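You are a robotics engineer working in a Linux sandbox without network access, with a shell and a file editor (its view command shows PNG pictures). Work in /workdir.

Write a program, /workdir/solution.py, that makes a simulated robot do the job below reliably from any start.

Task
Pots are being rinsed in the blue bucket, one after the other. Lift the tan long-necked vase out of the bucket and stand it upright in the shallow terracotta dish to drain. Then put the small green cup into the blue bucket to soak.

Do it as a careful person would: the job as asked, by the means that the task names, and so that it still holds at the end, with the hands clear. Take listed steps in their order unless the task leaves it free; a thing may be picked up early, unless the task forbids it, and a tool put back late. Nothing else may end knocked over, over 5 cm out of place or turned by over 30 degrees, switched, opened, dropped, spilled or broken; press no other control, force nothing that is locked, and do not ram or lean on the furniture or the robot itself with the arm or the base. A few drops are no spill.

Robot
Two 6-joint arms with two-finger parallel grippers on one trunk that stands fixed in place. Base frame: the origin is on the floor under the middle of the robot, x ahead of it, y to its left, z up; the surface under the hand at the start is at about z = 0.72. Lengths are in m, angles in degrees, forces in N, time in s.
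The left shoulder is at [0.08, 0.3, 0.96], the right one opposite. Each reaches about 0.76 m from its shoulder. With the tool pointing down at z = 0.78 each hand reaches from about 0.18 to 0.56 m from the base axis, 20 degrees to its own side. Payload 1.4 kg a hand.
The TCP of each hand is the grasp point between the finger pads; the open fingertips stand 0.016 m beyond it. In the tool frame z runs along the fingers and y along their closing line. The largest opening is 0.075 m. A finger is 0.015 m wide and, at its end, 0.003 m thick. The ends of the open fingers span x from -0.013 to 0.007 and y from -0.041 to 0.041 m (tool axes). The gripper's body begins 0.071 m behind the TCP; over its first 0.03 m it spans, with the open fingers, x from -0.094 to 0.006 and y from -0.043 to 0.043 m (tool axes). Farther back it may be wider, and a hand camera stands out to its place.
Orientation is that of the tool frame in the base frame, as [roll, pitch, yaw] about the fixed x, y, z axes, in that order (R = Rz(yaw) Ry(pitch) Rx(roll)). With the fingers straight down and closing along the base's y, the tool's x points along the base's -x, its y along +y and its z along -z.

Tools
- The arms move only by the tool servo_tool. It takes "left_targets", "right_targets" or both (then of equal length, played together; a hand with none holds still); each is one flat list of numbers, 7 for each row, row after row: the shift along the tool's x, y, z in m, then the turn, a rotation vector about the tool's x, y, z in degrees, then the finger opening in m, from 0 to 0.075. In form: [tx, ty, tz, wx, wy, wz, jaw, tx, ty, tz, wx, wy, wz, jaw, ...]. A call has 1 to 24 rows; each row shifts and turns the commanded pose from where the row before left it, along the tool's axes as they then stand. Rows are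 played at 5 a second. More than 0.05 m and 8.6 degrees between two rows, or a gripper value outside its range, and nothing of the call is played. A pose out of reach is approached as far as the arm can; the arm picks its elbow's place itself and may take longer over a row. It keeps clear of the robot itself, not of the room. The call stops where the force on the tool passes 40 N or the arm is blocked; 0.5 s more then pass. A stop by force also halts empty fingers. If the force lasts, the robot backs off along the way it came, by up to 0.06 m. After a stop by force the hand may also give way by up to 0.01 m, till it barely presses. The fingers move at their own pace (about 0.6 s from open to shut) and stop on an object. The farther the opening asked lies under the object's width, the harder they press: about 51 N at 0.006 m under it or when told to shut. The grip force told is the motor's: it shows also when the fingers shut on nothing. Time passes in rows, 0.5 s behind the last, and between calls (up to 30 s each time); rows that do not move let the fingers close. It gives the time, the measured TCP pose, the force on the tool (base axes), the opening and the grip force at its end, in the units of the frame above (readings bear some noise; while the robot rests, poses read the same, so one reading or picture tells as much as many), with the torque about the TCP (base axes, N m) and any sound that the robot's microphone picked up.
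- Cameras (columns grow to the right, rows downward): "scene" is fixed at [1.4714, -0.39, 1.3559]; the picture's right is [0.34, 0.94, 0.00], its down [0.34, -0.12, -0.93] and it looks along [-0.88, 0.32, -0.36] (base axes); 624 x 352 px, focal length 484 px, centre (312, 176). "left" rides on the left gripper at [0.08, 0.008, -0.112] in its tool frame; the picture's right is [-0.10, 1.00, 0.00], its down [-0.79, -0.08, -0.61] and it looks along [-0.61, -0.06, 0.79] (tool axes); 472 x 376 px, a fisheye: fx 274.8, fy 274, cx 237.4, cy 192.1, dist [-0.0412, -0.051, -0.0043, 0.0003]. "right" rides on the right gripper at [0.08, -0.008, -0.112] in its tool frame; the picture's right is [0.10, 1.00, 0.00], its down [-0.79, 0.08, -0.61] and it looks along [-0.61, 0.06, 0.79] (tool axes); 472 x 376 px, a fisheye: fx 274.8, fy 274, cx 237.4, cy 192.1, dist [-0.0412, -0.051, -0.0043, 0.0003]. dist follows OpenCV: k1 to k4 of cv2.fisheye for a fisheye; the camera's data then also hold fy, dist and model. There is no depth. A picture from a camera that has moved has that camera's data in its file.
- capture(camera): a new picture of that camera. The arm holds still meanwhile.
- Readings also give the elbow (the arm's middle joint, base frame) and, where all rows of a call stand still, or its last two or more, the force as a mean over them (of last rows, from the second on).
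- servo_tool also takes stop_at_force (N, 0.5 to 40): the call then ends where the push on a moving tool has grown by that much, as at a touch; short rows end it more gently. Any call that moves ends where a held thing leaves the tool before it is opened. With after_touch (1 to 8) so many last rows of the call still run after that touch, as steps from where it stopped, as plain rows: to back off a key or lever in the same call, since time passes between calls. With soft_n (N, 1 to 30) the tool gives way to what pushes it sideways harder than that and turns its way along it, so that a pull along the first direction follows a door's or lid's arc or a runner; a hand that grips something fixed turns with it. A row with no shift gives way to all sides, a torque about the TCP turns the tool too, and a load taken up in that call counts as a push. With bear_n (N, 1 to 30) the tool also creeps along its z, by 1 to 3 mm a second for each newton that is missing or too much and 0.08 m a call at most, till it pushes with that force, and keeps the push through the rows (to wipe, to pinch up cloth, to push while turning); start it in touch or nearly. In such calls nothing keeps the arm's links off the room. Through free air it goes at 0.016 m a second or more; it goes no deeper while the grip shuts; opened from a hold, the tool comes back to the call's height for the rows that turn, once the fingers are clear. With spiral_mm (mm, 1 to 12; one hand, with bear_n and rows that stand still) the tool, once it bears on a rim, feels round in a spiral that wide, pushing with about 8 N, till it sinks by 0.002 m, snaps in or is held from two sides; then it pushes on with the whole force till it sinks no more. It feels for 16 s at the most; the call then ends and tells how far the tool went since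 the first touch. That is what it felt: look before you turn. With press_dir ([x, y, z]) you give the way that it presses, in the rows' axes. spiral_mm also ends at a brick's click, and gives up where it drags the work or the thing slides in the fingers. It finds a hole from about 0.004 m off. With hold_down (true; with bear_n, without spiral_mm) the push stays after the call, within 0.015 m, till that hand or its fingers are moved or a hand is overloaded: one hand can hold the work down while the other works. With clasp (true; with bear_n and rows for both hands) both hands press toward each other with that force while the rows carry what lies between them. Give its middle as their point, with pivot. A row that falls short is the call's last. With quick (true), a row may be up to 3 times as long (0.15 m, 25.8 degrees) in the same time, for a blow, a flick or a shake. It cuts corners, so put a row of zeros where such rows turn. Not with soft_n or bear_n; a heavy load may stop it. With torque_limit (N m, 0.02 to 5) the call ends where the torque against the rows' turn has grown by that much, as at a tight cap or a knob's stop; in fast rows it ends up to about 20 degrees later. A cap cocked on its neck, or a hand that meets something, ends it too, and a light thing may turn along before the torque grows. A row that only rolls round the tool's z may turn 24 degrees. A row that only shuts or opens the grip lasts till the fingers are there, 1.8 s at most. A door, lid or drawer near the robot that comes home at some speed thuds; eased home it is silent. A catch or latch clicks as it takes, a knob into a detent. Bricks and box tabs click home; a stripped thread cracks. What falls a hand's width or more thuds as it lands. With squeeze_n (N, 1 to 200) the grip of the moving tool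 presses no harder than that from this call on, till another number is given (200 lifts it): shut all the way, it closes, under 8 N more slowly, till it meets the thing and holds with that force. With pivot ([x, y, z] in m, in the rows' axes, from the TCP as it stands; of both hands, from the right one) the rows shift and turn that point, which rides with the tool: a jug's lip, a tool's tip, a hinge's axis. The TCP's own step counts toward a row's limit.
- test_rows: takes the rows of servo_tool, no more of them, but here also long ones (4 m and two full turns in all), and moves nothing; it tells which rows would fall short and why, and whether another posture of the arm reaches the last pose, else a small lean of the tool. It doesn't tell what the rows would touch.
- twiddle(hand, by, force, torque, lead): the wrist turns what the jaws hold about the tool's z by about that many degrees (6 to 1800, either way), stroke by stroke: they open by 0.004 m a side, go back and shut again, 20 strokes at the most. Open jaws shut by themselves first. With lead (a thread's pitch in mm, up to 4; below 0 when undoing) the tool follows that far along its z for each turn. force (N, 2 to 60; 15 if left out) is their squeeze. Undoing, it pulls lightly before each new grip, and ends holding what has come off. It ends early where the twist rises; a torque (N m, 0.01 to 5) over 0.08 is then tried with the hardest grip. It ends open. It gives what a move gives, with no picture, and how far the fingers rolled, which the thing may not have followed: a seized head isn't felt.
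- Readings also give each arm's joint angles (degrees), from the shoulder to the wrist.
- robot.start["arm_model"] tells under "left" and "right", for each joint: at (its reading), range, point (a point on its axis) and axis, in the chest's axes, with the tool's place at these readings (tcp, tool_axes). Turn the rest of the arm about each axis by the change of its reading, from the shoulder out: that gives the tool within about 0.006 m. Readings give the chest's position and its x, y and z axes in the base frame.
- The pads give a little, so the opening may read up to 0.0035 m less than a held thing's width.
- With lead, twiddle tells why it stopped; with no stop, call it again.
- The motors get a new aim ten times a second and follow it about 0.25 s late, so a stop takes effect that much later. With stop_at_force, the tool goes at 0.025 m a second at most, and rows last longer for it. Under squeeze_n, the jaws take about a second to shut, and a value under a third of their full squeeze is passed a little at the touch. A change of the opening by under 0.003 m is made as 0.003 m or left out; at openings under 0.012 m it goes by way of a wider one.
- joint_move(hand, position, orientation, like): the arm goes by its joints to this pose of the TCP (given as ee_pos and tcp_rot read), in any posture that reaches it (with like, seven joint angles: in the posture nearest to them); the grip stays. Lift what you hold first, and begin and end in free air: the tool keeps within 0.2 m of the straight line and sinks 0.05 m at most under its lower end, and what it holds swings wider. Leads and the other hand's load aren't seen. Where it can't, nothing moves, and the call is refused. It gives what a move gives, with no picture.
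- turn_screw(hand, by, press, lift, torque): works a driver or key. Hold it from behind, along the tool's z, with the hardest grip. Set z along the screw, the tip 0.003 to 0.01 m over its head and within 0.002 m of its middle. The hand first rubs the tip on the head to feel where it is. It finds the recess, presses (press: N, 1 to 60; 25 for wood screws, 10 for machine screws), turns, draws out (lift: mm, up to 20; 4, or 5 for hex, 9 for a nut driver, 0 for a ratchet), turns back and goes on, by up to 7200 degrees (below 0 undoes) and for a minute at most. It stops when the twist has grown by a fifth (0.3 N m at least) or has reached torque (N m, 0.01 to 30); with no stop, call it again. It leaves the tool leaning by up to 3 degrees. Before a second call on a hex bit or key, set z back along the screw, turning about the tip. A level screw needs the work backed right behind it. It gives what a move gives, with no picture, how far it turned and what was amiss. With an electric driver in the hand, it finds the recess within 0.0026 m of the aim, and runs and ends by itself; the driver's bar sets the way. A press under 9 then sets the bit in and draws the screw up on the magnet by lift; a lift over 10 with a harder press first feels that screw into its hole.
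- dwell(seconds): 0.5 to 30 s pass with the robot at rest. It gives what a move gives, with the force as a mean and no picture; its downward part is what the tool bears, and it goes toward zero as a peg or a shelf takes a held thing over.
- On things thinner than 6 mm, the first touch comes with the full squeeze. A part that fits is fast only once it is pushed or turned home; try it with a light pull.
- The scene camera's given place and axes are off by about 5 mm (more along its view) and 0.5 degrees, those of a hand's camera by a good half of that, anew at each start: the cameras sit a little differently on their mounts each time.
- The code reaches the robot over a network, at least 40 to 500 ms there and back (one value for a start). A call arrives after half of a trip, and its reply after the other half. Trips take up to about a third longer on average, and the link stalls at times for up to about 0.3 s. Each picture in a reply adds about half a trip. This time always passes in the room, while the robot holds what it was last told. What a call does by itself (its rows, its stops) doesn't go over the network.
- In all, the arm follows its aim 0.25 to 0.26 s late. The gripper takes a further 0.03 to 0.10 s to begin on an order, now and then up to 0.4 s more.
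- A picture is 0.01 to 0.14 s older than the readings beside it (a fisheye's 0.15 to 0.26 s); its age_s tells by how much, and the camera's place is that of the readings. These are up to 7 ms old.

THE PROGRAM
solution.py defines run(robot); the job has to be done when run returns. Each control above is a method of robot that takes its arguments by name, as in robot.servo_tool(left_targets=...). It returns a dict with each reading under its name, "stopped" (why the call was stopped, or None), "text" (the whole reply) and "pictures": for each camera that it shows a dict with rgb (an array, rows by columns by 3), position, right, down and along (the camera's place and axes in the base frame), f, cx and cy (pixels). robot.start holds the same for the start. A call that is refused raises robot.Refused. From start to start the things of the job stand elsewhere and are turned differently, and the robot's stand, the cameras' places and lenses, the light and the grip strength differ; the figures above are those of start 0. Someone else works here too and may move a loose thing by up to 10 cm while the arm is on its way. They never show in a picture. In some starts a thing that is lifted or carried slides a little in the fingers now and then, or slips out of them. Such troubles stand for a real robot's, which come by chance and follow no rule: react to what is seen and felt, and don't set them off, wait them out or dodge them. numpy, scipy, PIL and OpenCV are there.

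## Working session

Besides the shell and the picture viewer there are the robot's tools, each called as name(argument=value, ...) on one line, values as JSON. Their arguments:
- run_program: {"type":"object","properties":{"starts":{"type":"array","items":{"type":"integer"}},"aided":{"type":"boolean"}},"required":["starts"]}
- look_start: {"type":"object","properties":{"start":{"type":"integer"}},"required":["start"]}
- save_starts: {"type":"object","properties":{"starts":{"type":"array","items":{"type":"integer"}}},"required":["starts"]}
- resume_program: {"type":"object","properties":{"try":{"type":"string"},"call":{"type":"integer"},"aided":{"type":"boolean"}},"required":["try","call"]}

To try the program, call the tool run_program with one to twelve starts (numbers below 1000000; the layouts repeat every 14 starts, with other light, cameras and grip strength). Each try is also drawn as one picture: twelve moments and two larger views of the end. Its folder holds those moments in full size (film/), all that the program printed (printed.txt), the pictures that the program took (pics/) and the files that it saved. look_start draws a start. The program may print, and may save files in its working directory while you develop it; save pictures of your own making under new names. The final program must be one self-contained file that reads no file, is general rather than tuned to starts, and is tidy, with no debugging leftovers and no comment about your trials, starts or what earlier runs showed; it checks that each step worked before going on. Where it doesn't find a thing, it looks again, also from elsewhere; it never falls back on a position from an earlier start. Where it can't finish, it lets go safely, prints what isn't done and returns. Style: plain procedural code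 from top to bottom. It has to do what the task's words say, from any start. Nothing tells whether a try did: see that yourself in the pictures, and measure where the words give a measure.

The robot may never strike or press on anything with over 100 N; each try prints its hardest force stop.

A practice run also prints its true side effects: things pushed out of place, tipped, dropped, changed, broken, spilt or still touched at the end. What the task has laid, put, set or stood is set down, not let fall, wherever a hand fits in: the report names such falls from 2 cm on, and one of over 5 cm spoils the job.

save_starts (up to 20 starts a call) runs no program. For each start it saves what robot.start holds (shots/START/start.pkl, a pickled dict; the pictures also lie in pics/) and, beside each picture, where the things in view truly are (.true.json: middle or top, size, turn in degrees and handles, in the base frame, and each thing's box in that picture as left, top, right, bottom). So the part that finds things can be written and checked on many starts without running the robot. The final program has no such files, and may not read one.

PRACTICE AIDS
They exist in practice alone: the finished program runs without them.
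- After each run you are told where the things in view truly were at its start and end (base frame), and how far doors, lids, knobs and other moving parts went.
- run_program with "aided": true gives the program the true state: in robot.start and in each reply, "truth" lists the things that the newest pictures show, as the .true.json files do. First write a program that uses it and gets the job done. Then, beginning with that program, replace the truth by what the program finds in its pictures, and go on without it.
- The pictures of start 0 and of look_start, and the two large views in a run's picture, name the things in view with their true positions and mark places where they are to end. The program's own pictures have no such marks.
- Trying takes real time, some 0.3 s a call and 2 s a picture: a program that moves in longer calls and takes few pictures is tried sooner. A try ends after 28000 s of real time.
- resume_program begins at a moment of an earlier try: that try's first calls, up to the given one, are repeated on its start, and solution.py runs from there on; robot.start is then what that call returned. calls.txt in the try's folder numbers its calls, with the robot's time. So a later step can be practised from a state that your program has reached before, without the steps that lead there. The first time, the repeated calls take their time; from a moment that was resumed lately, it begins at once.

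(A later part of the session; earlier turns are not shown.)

```bash
cd /workdir && python3 dev/ev.py 'runs/038*' && dev/tr 038_start46 170 | head -125
```

```text
038_start40 off 6 
038_start42 off 12 115:cup moved 1 -2 -7 t0
038_start46 off 28 16:tub moved 10 -13 0 t0; 62:vase moved 9 -2 5 t0; 108:cup slide -4 t1 z0.907; 134:cup slide 0 t8 z0.908; 136:cup slide -2 t2 z0.911; 178:cup moved -5 -10 -13 t0; 178:tub moved 7 4 0 t0
038_start47 off 1 23:vase slide 13 t3 z0.722; 41:vase slide -5 t0 z0.910; 142:cup moved 4 2 -14 t0
038_start48 off 5 84:cup moved 3 -1 -11 t0; 84:STOP
038_start50 off 13 101:cup slide -8 t6 z0.911
start vase(0.550 0.010 z0.722 t2) dish(0.491 0.226 z0.720 t0) cup(0.689 -0.122 z0.720 t0) tub(0.550 0.012 z0.720 t0)
 find DISH: [0.486 0.228 0.72 ] err [-5. 2. 0.] ax [-0. 0.] e0.77 f1.00 d3.8
 => locate (array([0.486, 0.228, 0.72 ]), array([-0., 0., 1.]))
 find BUCKET: [0.546 0.017 0.72 ] err [-4. 5. -0.] ax [ 0. -0.] e0.90 f0.87 d4.4
 find NECK: [0.545 0.033 0.725] err [-4. 7. -2.] ax [ 0.5 -9. ] e0.90 f0.99 d6.2
 find NECK: [0.546 0.053 0.729] err [-5. -2. -6.] ax [ -0.7 -24.8] e0.89 f0.98 d6.2
 find NECK: [0.546 0.022 0.724] err [-4. 4. -1.] ax [ 0.2 -4.6] e0.91 f0.99 d6.1
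 => find_neck_in (array([0.545, 0.021, 0.724]), array([ 0.01, -0.08, 1. ]))
 => find_vase (array([0.545, 0.021, 0.724]), array([ 0.01, -0.08, 1. ]))
 => locate (array([0.545, 0.021, 0.724]), array([ 0.01, -0.08, 1. ]))
 3 4.9 view/travel l 0.398 0.298 1.002 lag 1 0 -2 o0.0749 Fz0
 4 6.9 view/travel/settle l 0.359 0.251 0.998 lag -0 -1 1 o0.0749 Fz2
 find DISH: [0.499 0.223 0.738] err [ 7. -2. 18.] ax [-2.8 2.5] e1.00 f1.00 d3.5
 => level_by [0.486 0.235 0.73 ]
 find DISH: [0.486 0.228 0.72 ] err [-5. 2. 0.] ax [-0. 0.] e0.79 f1.00 d3.8
 7 10.2 view/travel/settle l 0.456 0.070 1.004 lag 1 0 -3 o0.0749 Fz-2
 find BUCKET: [0.542 0.016 0.726] err [-5. 3. 6.] ax [ 2.5 -0.2] e0.81 f0.64 d2.0
 find NECK: [0.544 0.015 0.735] err [-6. 5. 10.] ax [-0. -0.1] e0.99 f1.00 d5.5
 find NECK: [0.532 0.024 0.735] err [-10. 8. 10.] ax [ 4.2 -3.4] e0.92 f1.00 d6.2
 find NECK: [0.524 0.028 0.736] err [-13. 9. 10.] ax [ 7.3 -4.8] e0.88 f0.99 d6.8
 => find_neck_in (array([0.545, 0.016, 0.735]), array([-0. , -0.01, 1. ]))
 => find_vase (array([0.545, 0.016, 0.735]), array([-0. , -0.01, 1. ]))
 9 14.0 grasp_vase/grasp/travel/settle l 0.469 0.060 0.993 lag 0 -0 4 o0.0749 Fz1
 find NECK: [0.539 0.012 0.736] err [-9. 4. 11.] ax [0.9 0.7] e0.98 f0.99 d4.8
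 11 16.7 grasp_vase/grasp/settle l 0.499 0.040 0.947 lag -1 0 -7 o0.0749 Fz3
 12 17.8 grasp_vase/grasp/settle l 0.499 0.040 0.934 lag -0 0 -5 o0.0749 Fz2
 find NECK: [0.537 0.007 0.735] err [-9. -0. 10.] ax [1.9 1.3] e0.99 f0.99 d4.0
 14 20.1 grasp_vase/grasp/settle l 0.543 0.012 0.913 lag 0 -1 -4 o0.0749 Fz1
 find NECK: [0.54 0.003 0.735] err [-9. -3. 10.] ax [0.5 2.2] e0.97 f1.00 d2.0
 16 25.0 grasp_vase/grasp/shut_jaw l 0.540 0.009 0.910 lag 3 3 -0 o0.0356 Fz-0 vase(0.558 0.004 z0.720 t7) tub(0.560 -0.001 z0.720 t0)
 17 26.4 grasp_vase/grasp/shut_jaw l 0.541 0.009 0.911 lag 2 2 -1 o0.0353 Fz1 vase(0.559 0.005 z0.723 t6) tub(0.563 -0.001 z0.720 t0)
 => grasp True
 18 27.4 lift/climb l 0.540 0.008 0.911 lag 3 4 7 o0.0353 Fz-0 vase(0.558 0.005 z0.722 t6) tub(0.566 0.000 z0.720 t0)
 19 28.5 lift/climb l 0.539 0.011 0.910 lag 5 2 15 o0.0353 Fz-5 vase(0.557 0.009 z0.722 t6) tub(0.562 0.003 z0.720 t0)
 20 29.5 lift/climb l 0.540 0.013 0.914 lag 6 -1 20 o0.0353 Fz-2 vase(0.557 0.010 z0.725 t6) tub(0.562 0.004 z0.720 t0)
 21 30.5 lift/climb l 0.539 0.012 0.915 lag 8 -3 27 o0.0350 Fz-4 vase(0.557 0.010 z0.726 t6)
 22 31.6 lift/climb l 0.539 0.012 0.916 lag 10 -6 34 o0.0350 Fz-5 vase(0.557 0.011 z0.727 t6)
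 23 32.6 lift/climb l 0.539 0.011 0.919 lag 11 -7 40 o0.0350 Fz-5 vase(0.557 0.010 z0.729 t6)
 24 33.7 lift/climb l 0.540 0.011 0.923 lag 12 -8 44 o0.0350 Fz-6 vase(0.558 0.010 z0.732 t6)
 25 34.8 lift/climb l 0.539 0.011 0.925 lag 14 -8 49 o0.0350 Fz-6 vase(0.557 0.010 z0.735 t6)
 26 36.3 lift/climb l 0.541 0.009 0.946 lag 14 -8 54 o0.0350 Fz-7 vase(0.558 0.008 z0.754 t6)
 grip VASE len 0.1768 NOFIT?
 28 38.0 lift/climb l 0.542 0.008 0.970 lag 13 -7 55 o0.0350 Fz-8 vase(0.560 0.007 z0.778 t7)
 grip VASE len 0.1770 NOFIT?
 30 39.7 lift/climb l 0.543 0.009 0.995 lag 11 -6 55 o0.0350 Fz-8 vase(0.561 0.006 z0.803 t7)
 grip VASE len 0.1770 NOFIT?
 32 41.4 lift/climb l 0.542 0.009 1.020 lag 11 -5 56 o0.0350 Fz-7 vase(0.560 0.007 z0.828 t7)
 grip VASE len 0.1770 NOFIT?
 34 43.0 lift/climb l 0.544 0.008 1.044 lag 8 -4 56 o0.0350 Fz-7 vase(0.562 0.006 z0.852 t7)
 grip VASE len 0.1770 NOFIT?
 36 44.7 lift/climb l 0.543 0.009 1.070 lag 7 -3 55 o0.0350 Fz-4 vase(0.561 0.007 z0.878 t7)
 grip VASE len 0.1770 NOFIT?
 38 46.4 lift/climb l 0.542 0.009 1.096 lag 6 -3 50 o0.0350 Fz-6 vase(0.560 0.007 z0.905 t7)
 grip VASE len 0.1772 NOFIT?
 => lift True
 40 51.0 stand_vase/settle l 0.487 0.234 1.107 lag 6 0 38 o0.0350 Fz-2 vase(0.504 0.235 z0.917 t8)
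 41 52.0 stand_vase/settle l 0.482 0.236 1.091 lag 10 -1 42 o0.0350 Fz-4 vase(0.498 0.237 z0.902 t6)
 grip VASE len 0.1770 NOFIT?
 find DISH: [0.486 0.229 0.721] err [-5. 3. 1.] ax [-0. 0.] e0.77 f1.00 d3.8
 44 55.3 stand_vase/settle l 0.480 0.235 0.990 lag 15 -2 31 o0.0350 Fz-2 vase(0.498 0.237 z0.800 t8)
 45 56.4 stand_vase/settle l 0.484 0.234 0.975 lag 17 -2 36 o0.0350 Fz-4 vase(0.501 0.237 z0.785 t7)
 grip VASE len 0.1769 NOFIT?
 find DISH: [0.486 0.229 0.72 ] err [-5. 3. 0.] ax [0. 0.] e0.88 f1.00 d3.8
 48 58.4 stand_vase/lower l 0.487 0.234 0.954 lag 16 -1 32 o0.0350 Fz-2 vase(0.505 0.236 z0.764 t7)
 49 59.7 stand_vase/lower l 0.485 0.234 0.936 lag 17 -1 32 o0.0347 Fz-1 vase(0.503 0.236 z0.746 t7)
 50 60.7 stand_vase/lower l 0.486 0.235 0.929 lag 17 -1 32 o0.0347 Fz-2 vase(0.504 0.236 z0.740 t7)
 51 61.7 stand_vase/lower l 0.485 0.234 0.924 lag 17 -1 32 o0.0347 Fz-2 vase(0.503 0.236 z0.735 t7)
 52 62.8 stand_vase/lower l 0.486 0.235 0.921 lag 17 -1 30 o0.0347 Fz-2 vase(0.504 0.237 z0.731 t7)
 53 63.8 stand_vase/lower l 0.486 0.235 0.916 lag 16 -2 30 o0.0347 Fz-2 vase(0.504 0.237 z0.726 t7)
 54 64.8 stand_vase/lower l 0.485 0.235 0.913 lag 17 -2 29 o0.0347 Fz-1 vase(0.504 0.237 z0.723 t7)
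 55 65.9 stand_vase/lower l 0.488 0.235 0.912 lag 14 -2 24 o0.0347 Fz-1 vase(0.508 0.236 z0.722 t8)
 56 66.9 stand_vase/lower l 0.488 0.234 0.912 lag 12 -1 19 o0.0347 Fz-1
 57 68.0 stand_vase/lower l 0.488 0.235 0.911 lag 10 -1 14 o0.0347 Fz2 vase(0.508 0.236 z0.721 t8)
 58 69.0 stand_vase/lower l 0.488 0.234 0.911 lag 7 -1 9 o0.0347 Fz3
 59 70.0 stand_vase/lower l 0.489 0.234 0.911 lag 4 -1 4 o0.0347 Fz1 vase(0.509 0.236 z0.722 t8)
 60 71.1 stand_vase/lower l 0.489 0.235 0.911 lag 1 -1 -1 o0.0347 Fz4 vase(0.509 0.236 z0.722 t8)
 61 72.1 stand_vase/lower l 0.489 0.235 0.911 lag -2 -1 -5 o0.0347 Fz2
 => lower -0.004
 => stand_vase True
 62 73.8 let_go/set_jaw l 0.489 0.235 0.909 lag -2 -1 -4 o0.0749 Fz2 vase(0.518 0.234 z0.727 t0)
 63 76.2 let_go l 0.447 0.240 0.988 lag 0 0 7 o0.0749 Fz-3
 64 78.4 vase_in_dish/view/travel/settle l 0.364 0.254 1.006 lag 0 0 0 o0.0749 Fz-2
 find NECK: [0.506 0.247 0.736] err [-12. 14. 9.] ax [-0.4 0.5] e0.98 f1.00 d6.8
 find DISH: [0.486 0.235 0.73 ] err [-5. 9. 10.] ax [-0.9 0.8] e1.03 f1.00 d3.6
 => vase_in_dish True
 => drain_vase True
 66 81.8 park/travel/settle l 0.301 0.372 1.019 lag -2 0 1 o0.0749 Fz2
 find BUCKET: [0.558 0.008 0.72 ] err [-4. 4. -0.] ax [-0. 0.] e0.77 f0.98 d4.5
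 => locate (array([0.558, 0.008, 0.72 ]), array([-0., 0., 1.]))
 find_cup CUP: [ 0.684 -0.114 0.72 ] err [-5. 8. -0.] ax [-0. 0.] e0.96 f0.98 d4.9
 => locate (array([ 0.684, -0.114, 0.72 ]), array([-0., 0., 1.]))
 69 85.4 grasp_cup/view/travel r 0.398 -0.299 1.000 lag 0 0 0 o0.0749 Fz-4
 70 88.1 grasp_cup/view/travel/settle r 0.557 -0.154 1.003 lag 3 3 -3 o0.0749 Fz-1
 find_cup CUP: [ 0.7 -0.123 0.731] err [11. -1. 11.] ax [-0.1 1.2] e0.95 f1.00 d5.9
 => level_by [ 0.7 -0.118 0.731]
 72 90.6 grasp_cup/grasp/travel r 0.631 -0.145 1.002 lag 5 -1 -4 o0.0749 Fz-1
 73 92.2 grasp_cup/grasp/travel/settle r 0.636 -0.148 0.923 lag 1 -3 -7 o0.0749 Fz1
 find CUP: [ 0.704 -0.12 0.724] err [14. 2. 4.] ax [-0.4 0. ] e1.05 f1.00 d3.6
 => level_by [ 0.702 -0.12 0.724]
 75 95.3 grasp_cup/grasp/settle r 0.686 -0.133 0.822 lag 2 2 -5 o0.0749 Fz1
 76 96.3 grasp_cup/grasp/settle r 0.689 -0.129 0.825 lag -2 3 -6 o0.0749 Fz2
 find CUP: [ 0.698 -0.118 0.727] err [8. 5. 7.] ax [-0.5 1.2] e0.85 f1.00 d1.1
 => level_by [ 0.697 -0.116 0.727]
 78 98.5 grasp_cup/grasp/settle r 0.689 -0.117 0.781 lag 3 2 -5 o0.0749 Fz1
 79 99.5 grasp_cup/grasp/settle r 0.697 -0.116 0.785 lag -1 1 -7 o0.0749 Fz2
 80 100.5 grasp_cup/grasp/settle r 0.694 -0.117 0.781 lag -2 0 -6 o0.0749 Fz0
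 find CUP: [ 0.697 -0.116 0.727] err [8. 6. 7.] ax [-0. 0.5] e0.89 f0.90 d1.0
 => level_by [ 0.697 -0.116 0.727]
 82 104.3 grasp_cup/grasp/shut_jaw r 0.693 -0.117 0.779 lag -1 0 -4 o0.0485 Fz0 cup(0.689 -0.123 z0.720 t0)
 83 105.7 grasp_cup/grasp/shut_jaw r 0.693 -0.117 0.779 lag -1 -0 -4 o0.0479 Fz-1
 => grasp True
 84 106.8 lift/climb r 0.693 -0.117 0.780 lag -1 0 3 o0.0479 Fz-1
 85 108.0 lift/climb r 0.691 -0.118 0.781 lag 1 1 10 o0.0479 Fz-3 cup(0.687 -0.124 z0.720 t1)
 86 109.0 lift/climb r 0.690 -0.118 0.781 lag 4 2 18 o0.0479 Fz-4 cup(0.685 -0.125 z0.720 t1)
 87 110.0 lift/climb r 0.691 -0.118 0.787 lag 7 3 20 o0.0479 Fz-4 cup(0.686 -0.124 z0.726 t1)
 88 111.1 lift/climb r 0.691 -0.118 0.793 lag 9 4 22 o0.0479 Fz-3 cup(0.686 -0.123 z0.732 t1)
 89 112.5 lift/climb r 0.694 -0.117 0.817 lag 7 4 23 o0.0479 Fz-3 cup(0.690 -0.122 z0.756 t1)
 grip CUP len 0.0533 ax [-0.5 -1. ] e0.84 f0.89 d1.3
 91 114.3 lift/climb r 0.693 -0.117 0.840 lag 7 4 26 o0.0479 Fz-3 cup(0.689 -0.122 z0.778 t1)
 grip CUP len 0.0539 ax [-1.6 -1. ] e0.91 f0.92 d1.2
 93 116.0 lift/climb r 0.692 -0.116 0.868 lag 7 2 23 o0.0479 Fz-2 cup(0.690 -0.120 z0.804 t4)
 grip CUP len 0.0543 ax [-3.6 -2.5] e0.88 f0.91 d1.2
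 95 117.9 lift/climb r 0.693 -0.117 0.889 lag 7 2 27 o0.0479 Fz-4 cup(0.691 -0.120 z0.825 t5)
 grip CUP len 0.0546 ax [-4.7 -3.1] e0.89 f0.92 d1.2
 97 119.7 lift/climb r 0.695 -0.117 0.915 lag 5 1 26 o0.0479 Fz-1 cup(0.693 -0.118 z0.850 t7)
```

```bash
cd /workdir && cat dev/t_close2.py && ls runs/*/res.txt && head -20 runs/034_start23/res.txt && cat > dev/g1.py <<'E'
import re,glob,sys
import numpy as np
for f in sorted(glob.glob('runs/0[0-9][0-9]_*/trace.txt')):
    prev={};first=None;st=0
    for l in open(f):
        cur=dict(prev)
        for k,x,y,z,t in re.findall(r'(\w+)\(([-\d.]+) ([-\d.]+) z([-\d.]+) t(\d+)\)',l): cur[k]=np.array(list(map(float,(x,y,z,t))))
        m=re.match(r'\s*(\d+)\s+([\d.]+) (\S+)\s+l ([-\d.]+) ([-\d.]+) ([-\d.]+) lag.*? o([\d.]+)',l)
        if m and float(m[7])<0.05 and st==0 and 'vase' in prev and 'tub' in prev:
            a=prev['vase'][:2]-[0.06,0.3]; a/=np.linalg.norm(a); c=np.array([-a[1],a[0]])
            dv=(cur['vase']-prev['vase'])[:2]*1000; dt=(cur['tub']-prev['tub'])[:2]*1000
            print(f.split('/')[1].replace('_start',':'),'v %3.0f %3.0f t%d tub %3.0f %3.0f'%(dv@a,dv@c,cur['vase'][3],dt@a,dt@c),end=' | ' ); st=1
        prev=cur
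print()
E
python3 dev/g1.py | fold -w 220
```

```text
def run(robot):
    out=open('res.txt','w'); T={}
    class P:
        start=robot.start
        def servo_tool(s,**k): return s.note(robot.servo_tool(**k))
        def capture(s,**k): return s.note(robot.capture(**k))
        def note(s,r):
            for t in r.get('truth') or []: T[t['name']]=t
            return r
    p=P(); arm=new_arm(p,'left')
    dish=locate(arm,lambda pic:find(pic,DISH)); vase=locate(arm,find_vase)
    level_by(arm,find(view(arm,dish),DISH,at_height(dish,TABLE)))
    global shut_jaw
    class Stop(Exception): pass
    def stop(a): raise Stop
    shut_jaw=stop
    try: grasp_vase(arm,vase,dish)
    except Stop: pass
    tub=lambda:np.array(T['small slop tub']['centre']); V=lambda:T['long-necked vase']
    foot=arm['position']-VASE_GRIP*UP; ah0,tilt=arm['stance']; rng=np.random.default_rng(int(robot.start['left_ee_pos'][0]*1e4))
    rows=lambda o,n=3:[0,0,0,0,0,0,o]*n
    def look():
        n=find_vase(hand_picture(arm),foot); return n and n['foot']+VASE_GRIP*(n['axis']-UP)
    for k in range(110):
        ah=turned(ah0,rng.uniform(-8,8)); side=np.cross(UP,ah)
        settle(arm,foot+rng.uniform(0.166,0.188)*UP+rng.uniform(-0.005,0.014)*ah+rng.uniform(-0.004,0.004)*side,(ah,tilt),0.004,0.02)
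        f=look()
        if f is None: break
        foot=f; d=arm['position']-foot
        var=['direct','soft','step'][k%3]; t0=tub(); v0=np.array(V()['centre']); tilt0=V()['tilt']
        if var=='soft': p.servo_tool(left_targets=rows(0,4),squeeze_n=3)
        if var=='step': p.servo_tool(left_targets=rows(0.052,2)+sum([rows(o,2) for o in np.arange(0.049,0.03,-0.0031).tolist()],[]))
        t1=tub()
        r=p.servo_tool(left_targets=rows(0,4),squeeze_n=200); t2=tub(); tilt2=V()['tilt']
        take_readings(arm,p.servo_tool(left_targets=rows(OPEN,4))); t3=tub()
        n=lambda a:int(round(np.linalg.norm(a)*1000))
        print(var,'%.1f %.1f %.1f'%(d[2]*1000,d@ah*1000,d@side*1000),n(t1-t0),n(t2-t1),n(t3-t2),tilt0,tilt2,V()['tilt'],r['left_opening'],file=out,flush=True)
        foot=foot+t3-t0
        if V()['tilt']>9: break
runs/017_start22/res.txt
runs/017_start23/res.txt
runs/017_start28/res.txt
runs/017_start30/res.txt
runs/034_start22/res.txt
runs/034_start23/res.txt
runs/034_start28/res.txt
runs/034_start30/res.txt
runs/034_start32/res.txt
runs/034_start33/res.txt
direct 166.2 9.3 0.9 0 0 0 2 2 2 0.0348
soft 175.2 -0.2 0.3 18 4 2 2 8 27 0.0348
006:0 v  -0  -4 t2 tub   0   0 | 007:1 v   1   5 t2 tub   0   0 | 007:3 v   0   2 t2 tub   0   0 | 007:4 v  -1  -3 t2 tub   0   0 | 007:5 v   0  -3 t3 tub   0   0 | 007:6 v  -0   2 t2 tub   0   0 | 007:7 v   0   0 t2 tub
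   0   0 | 008:10 v   0   0 t2 tub   0   0 | 008:11 v  -0  -4 t2 tub   0   0 | 008:12 v   0   0 t2 tub   0   0 | 008:13 v  -1   1 t2 tub   0   0 | 008:14 v   0   0 t2 tub   0   0 | 008:15 v  -0  -1 t2 tub   0   0 | 008:1
6 v  -0   4 t2 tub   0   0 | 008:17 v   0   1 t2 tub   0   0 | 008:18 v   0   0 t2 tub   0   0 | 008:19 v   1   1 t2 tub   0   0 | 008:8 v   0   1 t2 tub   0   0 | 008:9 v  -0  -3 t2 tub   0   0 | 010:11 v  -0  -3 t2 tub
   0   0 | 010:3 v  -0   1 t2 tub   0   0 | 011:20 v  -0  -1 t3 tub   0   0 | 011:21 v   0  -4 t2 tub   0   0 | 011:22 v  -0  -4 t3 tub   0   0 | 011:23 v  -0  -4 t1 tub   3  -0 | 011:24 v  -1   4 t2 tub   0   0 | 011:25
 v   0   0 t2 tub   0   0 | 011:26 v   1  -1 t3 tub   0   0 | 011:27 v   0  -4 t2 tub   0   0 | 011:28 v   0   3 t2 tub   0   0 | 011:29 v   0  -4 t4 tub   0   0 | 011:30 v   0   6 t3 tub   0   0 | 011:31 v  -0  -2 t3 tu
b   0   0 | 018:22 v  -0  -1 t2 tub   0   0 | 018:23 v  -2  -4 t2 tub   0   0 | 018:25 v   1   1 t3 tub   0   0 | 018:28 v   0   3 t3 tub   0   0 | 018:30 v   1   7 t3 tub   0   0 | 018:32 v   1   4 t4 tub   0   0 | 018:
33 v   0   0 t3 tub   0   0 | 018:34 v  -0  -4 t3 tub   0   0 | 018:35 v   0   3 t3 tub   0   0 | 018:36 v  -0  -1 t3 tub   0   0 | 018:37 v   1   1 t3 tub   0   0 | 018:38 v   0   3 t2 tub   0   0 | 019:16 v   1   4 t3 
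tub   0   0 | 019:37 v   1   1 t3 tub   0   0 | 037:39 v   0   1 t2 tub   0   0 | 037:41 v  -0  -1 t2 tub   0   0 | 037:43 v   0   0 t2 tub   0   0 | 037:44 v   0   5 t2 tub   0   0 | 037:45 v  -0   1 t2 tub   0   0 | 03
7:46 v   3   6 t3 tub   6   2 | 037:48 v   1  -1 t2 tub   0   0 | 037:49 v  -1   1 t2 tub   0   0 | 038:40 v   0   1 t2 tub   0   0 | 038:42 v   0   3 t3 tub   0   0 | 038:46 v  10  -1 t7 tub  15  -6 | 038:47 v   0   0 t
3 tub   0   0 | 038:48 v   0   0 t2 tub   0   0 | 038:50 v   0   0 t2 tub   0   0 | 
```

```bash
cd /workdir; wc -l dev/main.py dev/wrap.py; sed -n 1,330p dev/main.py
```

```text
  839 dev/main.py
   91 dev/wrap.py
  930 total
"""Stands the vase from the bucket in the dish, then sets the cup down in the bucket."""
import cv2
import numpy as np
from scipy.ndimage import maximum_filter
from scipy.spatial.transform import Rotation

UP = np.array([0.0, 0.0, 1.0])
TABLE = 0.72
CLEAR = 1.0         # at this height an empty hand passes over the things of the job
SAG = 0.03          # how far a loaded hand may hang under its command
OPEN = 0.075
SWERVES = (0, 0, 15, -15, 25, -25, 0)   # one for each attempt: how far aside the hand then faces, to see things anew

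# The things are all round. Each has an outline (radius, height over its foot), a colour (the hue, hue tolerance and
# least saturation of (log R/G, log B/G), taken against the table's) and a least share of its edge that must be seen.
BUCKET = {"outline": [(0.056, 0.0), (0.067, 0.125), (0.0695, 0.15)], "floor": 0.004,
          "colour": (139, 35, 0.18), "least_edge": 0.33}
DISH = {"outline": [(0.055, 0.0), (0.077, 0.016), (0.094, 0.035), (0.091, 0.04)], "floor": 0.007,
        "colour": (-46, 13, 0.22), "least_edge": 0.33}
CUP = {"outline": [(0.0215, 0.0), (0.0248, 0.01), (0.0247, 0.059), (0.023, 0.062)],
       "colour": (-98, 12, 0.2), "least_edge": 0.33}
VASE = {"outline": [(0.034, 0.0), (0.0485, 0.02), (0.055, 0.042), (0.056, 0.072), (0.034, 0.096), (0.0215, 0.108),
                    (0.019, 0.12), (0.0186, 0.145), (0.0159, 0.175), (0.016, 0.198), (0.0192, 0.203), (0.018, 0.208)],
        "colour": (-49, 16, 0.18), "least_edge": 0.33}
NECK = {"outline": VASE["outline"][-5:], "part": True, "colour": VASE["colour"], "least_edge": 0.55}
BELLY = 0.055       # height of the middle of the vase's belly
RIM_RADIUS, RIM_HEIGHT = BUCKET["outline"][-1]
CUP_HEIGHT = CUP["outline"][-1][1]
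CARRY = RIM_HEIGHT + 0.03

# Corners of one finger (tool axes; y counts outward from its pad), of the gripper's body and of its camera.
FINGER = [(-0.008, 0, 0.018), (0.002, 0, 0.018), (0.002, 0.004, 0.018), (0.004, 0.04, -0.056), (0.006, 0, -0.066),
          (-0.07, 0, -0.066), (-0.07, 0.036, -0.066)]
BODY = [(x, y, z) for x in (-0.094, 0.008) for y in (-0.047, 0.047) for z in (-0.066, -0.16)]
CAMERA = [(0.09, y, z) for y in (-0.03, 0.03) for z in (-0.095, -0.135)]

VASE_GRIP = 0.18    # height of the grip over the vase's foot: near the lip, so that the hand stays over the bucket
MOST_LEAN = 10      # up to this lean the vase counts as upright
VASE_TILT = 60      # tilt of the fingers from straight down
CUP_GRIP = 0.055    # near the rim, so that the cup reaches the bucket's floor
CUP_TILT = 38       # at this tilt the fingers' bases and the camera's bracket let the hand deepest into the bucket
LYING_TILT = 20     # steep, so that the fingers get round the girth of a lying cup
CUP_AHEAD = 0.004   # how far the cup's axis lies ahead of the TCP
IN_BUCKET = 0.016   # how far the TCP lies beyond the bucket's axis, to make room for the gripper's body


# ---------------------------------------------------------------- geometry

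def unit(v):
    return v / (np.linalg.norm(v, axis=-1, keepdims=True) + 1e-12)


def apart(a, b):
    """The level distance between two places."""
    return np.linalg.norm(a[:2] - b[:2])


def at_height(place, z):
    return np.array([place[0], place[1], z])


def angle_between(a, b):
    return np.degrees(np.arccos(np.clip(a @ b, -1, 1)))


def turn_between(a, b):
    """The smallest rotation that takes direction a to direction b."""
    return Rotation.align_vectors([b], [a])[0].as_matrix()


def turned(direction, degrees):
    return Rotation.from_euler("z", degrees, degrees=True).apply(direction)


def attitude(ahead, tilt, roll=0):
    """Tool axes with the fingers tilted from straight down toward a level direction; unrolled, they close level."""
    along = ahead * np.sin(np.radians(tilt)) - UP * np.cos(np.radians(tilt))
    across = Rotation.from_rotvec(np.radians(roll) * along).apply(np.cross(UP, ahead))
    return np.column_stack([np.cross(across, along), across, along])


def roll_across(axis, ahead, tilt):
    """The roll at which the fingers close across an axis."""
    x, y, _ = axis @ attitude(ahead, tilt)
    return np.degrees(np.arctan(y / x))


def outward(arm, place, swerve=0):
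    """The level direction from the arm's base to a place, turned aside by so many degrees."""
    return turned(unit(at_height(place - arm["base"], 0)), swerve)


def tilt_to_reach(arm, position, ahead, least, roll=0):
    """The least tilt, from the given one on, that gets the hand to a position with the elbow well bent."""
    for tilt in range(least, 81):
        wrist = position + SAG * UP + attitude(ahead, tilt, roll) @ arm["wrist"]
        if np.linalg.norm(wrist - arm["base"] - arm["shoulder_out"] * outward(arm, wrist)) < 0.95 * arm["length"]:
            break
    return tilt


# ---------------------------------------------------------------- seeing

def project(pic, points):
    c = (points - pic["position"]) @ pic["axes"].T
    rho = np.hypot(c[..., 0], c[..., 1]) + 1e-12
    angle = np.arctan2(rho, c[..., 2])
    if "dist" in pic:
        s = angle * np.polyval([*pic["dist"][::-1], 1.0], np.minimum(angle, 1.1) ** 2)
    else:
        s = np.tan(np.minimum(angle, 1.5))
    return np.stack([pic["cx"] + pic["f"] * s * c[..., 0] / rho - 0.5,
                     pic["cy"] + pic.get("fy", pic["f"]) * s * c[..., 1] / rho - 0.5], -1)


def sample(image, pixels):
    """An image's values at an (n, m, 2) array of pixels; zero outside it."""
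    return cv2.remap(image, pixels.astype(np.float32), None, cv2.INTER_LINEAR)


def prepare(raw, white):
    """A picture with its chromaticity and a mask of the pixels that can be used."""
    pic = dict(raw, rgb=raw["rgb"].astype(np.float32), axes=np.array([raw["right"], raw["down"], raw["along"]]))
    log = np.log(cv2.GaussianBlur(pic["rgb"], (0, 0), 0.7) + 6)
    pic["chroma"] = (log[..., 0] - log[..., 1]) + 1j * (log[..., 2] - log[..., 1]) - white
    pic["glare"] = np.clip((log[..., 0] - log[..., 0].max() + 0.15) / 0.05, 0, 1)
    pic["usable"] = np.ones(log.shape[:2], np.float32)
    # How far a thing's height (m) and axis (degrees) may seem off: a hand's camera is placed by a soft arm.
    pic["slack"] = (0.02, 3.0) if "dist" in pic else (0.002, 0.1)
    if "dist" in pic:
        rows, columns = np.indices(log.shape[:2])
        pic["usable"][np.hypot(columns - pic["cx"], rows - pic["cy"]) > 0.85 * pic["f"]] = 0
    return pic


def table_colour(pic):
    """The chromaticity of the bare table: it stands for the colour cast of the camera and the light."""
    xs, ys = np.meshgrid(np.arange(0.33, 0.7, 0.005), np.arange(-0.6, 0.6, 0.005))
    pixels = project(pic, np.stack([xs, ys, np.full_like(xs, TABLE)], -1))
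    columns, rows = pixels[sample(pic["usable"], pixels) > 0.99].round().astype(int).T
    seen = pic["chroma"][rows, columns]
    for spread in (0.4, 0.12):
        seen = seen[np.abs(seen - np.median(seen.real) - 1j * np.median(seen.imag)) < spread]
    return seen.mean()


def hide(pic, points):
    """Marks the pixels that the hull of these points covers as unusable."""
    pixels = np.clip(project(pic, points.reshape(-1, 3)), -2000, 2000)
    cv2.fillConvexPoly(pic["usable"], cv2.convexHull(pixels.round().astype(np.int32)), 0)


def gripper_parts(opening):
    """Points all through the gripper's body and its two fingers, in tool axes."""
    fingers = [(np.array(FINGER) + [0, opening / 2, 0]) * [1, side, 1] for side in (-1, 1)]
    return [np.linspace(part[:, None], part[None], 7).reshape(-1, 3) for part in [np.array(BODY)] + fingers]


def likeness(pic, thing):
    """For each pixel, from 0 to 1, how much it has the thing's colour."""
    hue, tolerance, least = thing["colour"]
    # Glare clips the red first, so that a pixel may be redder than it reads.
    lack = np.clip(pic["chroma"].imag / np.tan(np.radians(hue)) - pic["chroma"].real, 0, 0.3)
    colour = (pic["chroma"] + lack * pic["glare"]) * np.exp(-1j * np.radians(hue))
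    in_hue = 1 / (1 + (np.degrees(np.angle(colour)) / tolerance) ** 6)
    return (in_hue * (0.5 + 0.5 * np.tanh((np.abs(colour) - least) / 0.05))).astype(np.float32)


def with_glare(pic, like):
    """Adds the glaring pixels that adjoin those of a thing, for glare may bleach its colour altogether."""
    bleached = like * pic["glare"]
    for _ in range(20):
        bleached = np.minimum(cv2.dilate(bleached, None), pic["glare"])
    return np.maximum(like, bleached)


def surface(thing, foot, axis=UP, step=0.008, around=16, girth=1.0):
    """Points on the thing, as rings from its foot to its top."""
    corners = np.array(thing["outline"])
    rings = [np.linspace(a, b, int(np.linalg.norm(b - a) / step) + 1, endpoint=False)
             for a, b in zip(corners, corners[1:])]
    bottom = [] if thing.get("part") else [[(0.0, corners[0, 1])]]
    radius, height = np.vstack(bottom + rings + [corners[-1:], [(0.0, corners[-1, 1])]]).T
    circle = np.outer(girth * radius, np.exp(2j * np.pi * np.arange(around) / around))
    points = np.stack([circle.real, circle.imag, np.outer(height, np.ones(around))], -1)
    return points @ turn_between(UP, axis).T + foot


def contour(thing, foot, axis, eye):
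    """Points on the thing's contour as the eye sees it, and the outward normals there."""
    grid = surface(thing, foot, axis, 0.003, 96)
    beside = np.roll(grid, -1, 1)
    normal = unit(np.cross(beside[1:] - grid[:-1], grid[1:] - beside[:-1]))
    facing = np.sum(normal * (eye - grid[:-1]), -1) > 0
    on_ring = facing[1:] != facing[:-1]
    on_side = (facing != np.roll(facing, 1, 1)) & (np.linalg.norm(grid[1:] - grid[:-1], axis=-1) < 0.0031)
    a = np.vstack([grid[1:-1][on_ring], grid[:-1][on_side]])
    b = np.vstack([beside[1:-1][on_ring], grid[1:][on_side]])
    away = np.vstack([(normal[1:] + normal[:-1])[on_ring], normal[on_side]])
    normals = unit(np.cross(b - a, a - eye))
    return (a + b) / 2, normals * np.sign(np.sum(normals * away, -1, keepdims=True))


def edges(pic, like, points, normals, reach):
    """Seeks the edge along each normal; gives its offset (pixels), its sharpness, what is in view, a pixel's size."""
    pixel = 0.001 / (np.linalg.norm(project(pic, points + 0.001 * normals) - project(pic, points), axis=-1) + 1e-6)
    steps = np.arange(-reach - 4, reach + 4.1, 0.5)
    pixels = project(pic, points[:, None] + normals[:, None] * np.outer(pixel, steps)[..., None])
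    values = np.lib.stride_tricks.sliding_window_view(sample(like, pixels), 17, 1)
    clear = np.lib.stride_tricks.sliding_window_view(sample(pic["usable"], pixels) > 0.99, 17, 1).all(-1)
    drop = (values[..., :8].mean(-1) - values[..., 9:].mean(-1)) * clear
    best = np.argmax(drop * (1 - 0.3 * np.abs(steps[8:-8]) / reach), 1)
    each = np.arange(len(points))
    # The edge lies where the colour is halfway between that inside and that outside.
    rgb = sample(pic["rgb"], pixels)[each[:, None], best[:, None] + np.arange(17)]
    inner, outer = rgb[:, :4].mean(1, keepdims=True), rgb[:, -4:].mean(1, keepdims=True)
    share = np.sum((rgb - outer) * (inner - outer), -1) / (np.sum((inner - outer) ** 2, -1) + 1)
    offset = steps[best + 8] + 0.5 * np.clip(share[:, 4:-4], 0, 1).sum(1) - 2.25
    return offset, drop[each, best], clear[:, clear.shape[1] // 2], pixel


def fit(pic, like, thing, foot, axis):
    """Fits the thing's contour to a picture; gives its pose and how well edge and inside agree, or None."""
    middle = (thing["outline"][0][1] + thing["outline"][-1][1]) / 2
    centre = foot + middle * axis
    prior = np.array([0.03, 0.03, pic["slack"][0], *np.radians([pic["slack"][1], pic["slack"][1], 20])]) ** -2.0
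    state = np.zeros(6)
    for reach in (10, 10, 7, 5, 4, 3, 3, 3):
        now = Rotation.from_rotvec(state[3:]).apply(axis)
        points, normals = contour(thing, centre + state[:3] - middle * now, now, pic["position"])
        if len(points) < 10:
            return None
        offset, sharp, clear, pixel = edges(pic, like, points, normals, reach)
        slope = np.hstack([normals, np.cross(points - centre - state[:3], normals)]) / pixel[:, None]
        change = np.zeros(6)
        for _ in range(5):
            miss = offset - slope @ change
            weight = np.clip(2 * sharp - 0.4, 0, 1) / (1 + (miss / max(0.3 * reach, 1.3)) ** 2) ** 2 / 9
            stiffness = slope.T @ (slope * weight[:, None]) + np.diag(prior)
            change = np.linalg.solve(stiffness, slope.T @ (weight * offset) - prior * state)
        state += change
    now = Rotation.from_rotvec(state[3:]).apply(axis)
    foot = centre + state[:3] - middle * now
    body = project(pic, surface(thing, foot, now, girth=0.75))
    in_view = sample(pic["usable"], body)
    edge = np.sum((sharp > 0.3) & (np.abs(miss) < 1.5)) / max(clear.sum(), 0.3 * len(clear))
    fill = np.sum(sample(like, body) * in_view) / max(in_view.sum(), 0.3 * in_view.size)
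    doubt = np.sqrt(np.trace(np.linalg.inv(stiffness)[:3, :3]))
    if edge < thing["least_edge"] or fill < max(0.4, 0.85 - edge) or doubt > 0.012:
        return None
    return {"foot": foot, "axis": now, "edge": edge, "fill": fill, "doubt": doubt}


def best_fit(fits):
    return max(filter(None, fits), key=lambda seen: seen["edge"] * seen["fill"], default=None)


def sure(seen):
    return seen is not None and seen["edge"] > 0.8


def edge_match(pic, like, thing, foot, axis, shifts, width):
    """For each shift of the thing, how well its colour ends at its contour."""
    points, normals = (a[::3] for a in contour(thing, foot, axis, pic["position"]))
    inner, outer = (sample(like, project(pic, shifts[:, None] + points + side * width * normals)) for side in (-1, 1))
    return (inner - 1.5 * outer).mean(1)


def search(pic, like, thing, near, within, axis):
    """Fits the thing at the places that its colour fills best; gives the best fit, or None."""
    shown = like * pic["usable"]
    body = surface(thing, np.zeros(3), axis, 0.015, 10, 0.85).reshape(-1, 3)
    step = 0.004 if within < 0.06 else 0.01
    most_rise = round(pic["slack"][0] / step)
    if near is None:
        low, high = (0.2, -0.55, TABLE - surface(thing, np.zeros(3), axis)[..., 2].min()), (0.85, 0.6)
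    else:
        low, high = near - [within, within, 0], near + within
    xs, ys = np.meshgrid(np.arange(low[0], high[0], step), np.arange(low[1], high[1], step))
    feet = np.stack([xs, ys, np.full_like(xs, low[2])], -1).reshape(-1, 3)
    pixels = project(pic, feet[:, None] + body)
    score = sample(shown, pixels).mean(1) / np.maximum(sample(pic["usable"], pixels).mean(1), 0.3)
    peaks = np.flatnonzero((score == maximum_filter(score.reshape(xs.shape), 7).ravel()) & (score > 0.12))
    fits = []
    for peak in peaks[np.argsort(-score[peaks])][:4]:
        # A partly hidden thing fills many places equally well: its edge decides among them.
        shifts = feet[score > 0.08] - feet[peak]
        shifts = shifts[np.linalg.norm(shifts, axis=1) < 0.12]
        shifts = np.vstack([shifts + rise * step * UP for rise in range(-most_rise, most_rise + 1)])
        match = edge_match(pic, shown, thing, feet[peak], axis, shifts, 0.7 * step)
        fits.append(fit(pic, like, thing, feet[peak] + shifts[match.argmax()], axis))
    return best_fit(fits)


def find(pic, thing, near=None, within=0.16, axis=UP):
    """Searches a picture for the thing, near a place or all over the table; gives its fit, or None."""
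    like = likeness(pic, thing)
    return best_fit(search(pic, mask, thing, near, within, axis) for mask in (like, with_glare(pic, like)))


def find_neck_in(pic, bucket):
    """Searches for the neck of the vase in the bucket: the wall keeps the belly in the middle, but lets it lean."""
    like = with_glare(pic, likeness(pic, NECK)) * pic["usable"]
    belly = bucket["foot"] + (BUCKET["floor"] + BELLY) * bucket["axis"]
    leans = np.arange(-0.64, 0.65, 0.08)
    axes = [unit(np.array([x, y, 1])) for x in leans for y in leans if np.hypot(x, y) < 0.65]
    axes.sort(key=lambda axis: -edge_match(pic, like, NECK, belly - BELLY * axis, axis, np.zeros((1, 3)), 0.006)[0])
    neck = best_fit(find(pic, NECK, belly - BELLY * axis, 0.012, axis) for axis in axes[:3])
    if neck is None:
        return None
    axis = unit(neck["foot"] + VASE_GRIP * neck["axis"] - belly)
    return dict(neck, foot=neck["foot"] + VASE_GRIP * (neck["axis"] - axis), axis=axis)


def find_vase(pic, near=None):
    """Searches for the vase by its neck: in the bucket and, unless that is sure, wherever else it may stand."""
    bucket = find(pic, BUCKET, near)
    neck = bucket and find_neck_in(pic, bucket)
    vase = None if sure(neck) else find(pic, VASE, near)
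    return best_fit([neck, vase and find(pic, NECK, vase["foot"], 0.04)])


def find_cup(pic):
    """Searches for the cup standing and, unless that is sure, lying on its side in any direction."""
    fits = [find(pic, CUP)]
    if not sure(fits[0]):
        fits += [find(pic, CUP, axis=turned([1.0, 0.0, 0.0], degrees)) for degrees in range(0, 360, 24)]
    return best_fit(fits)
```

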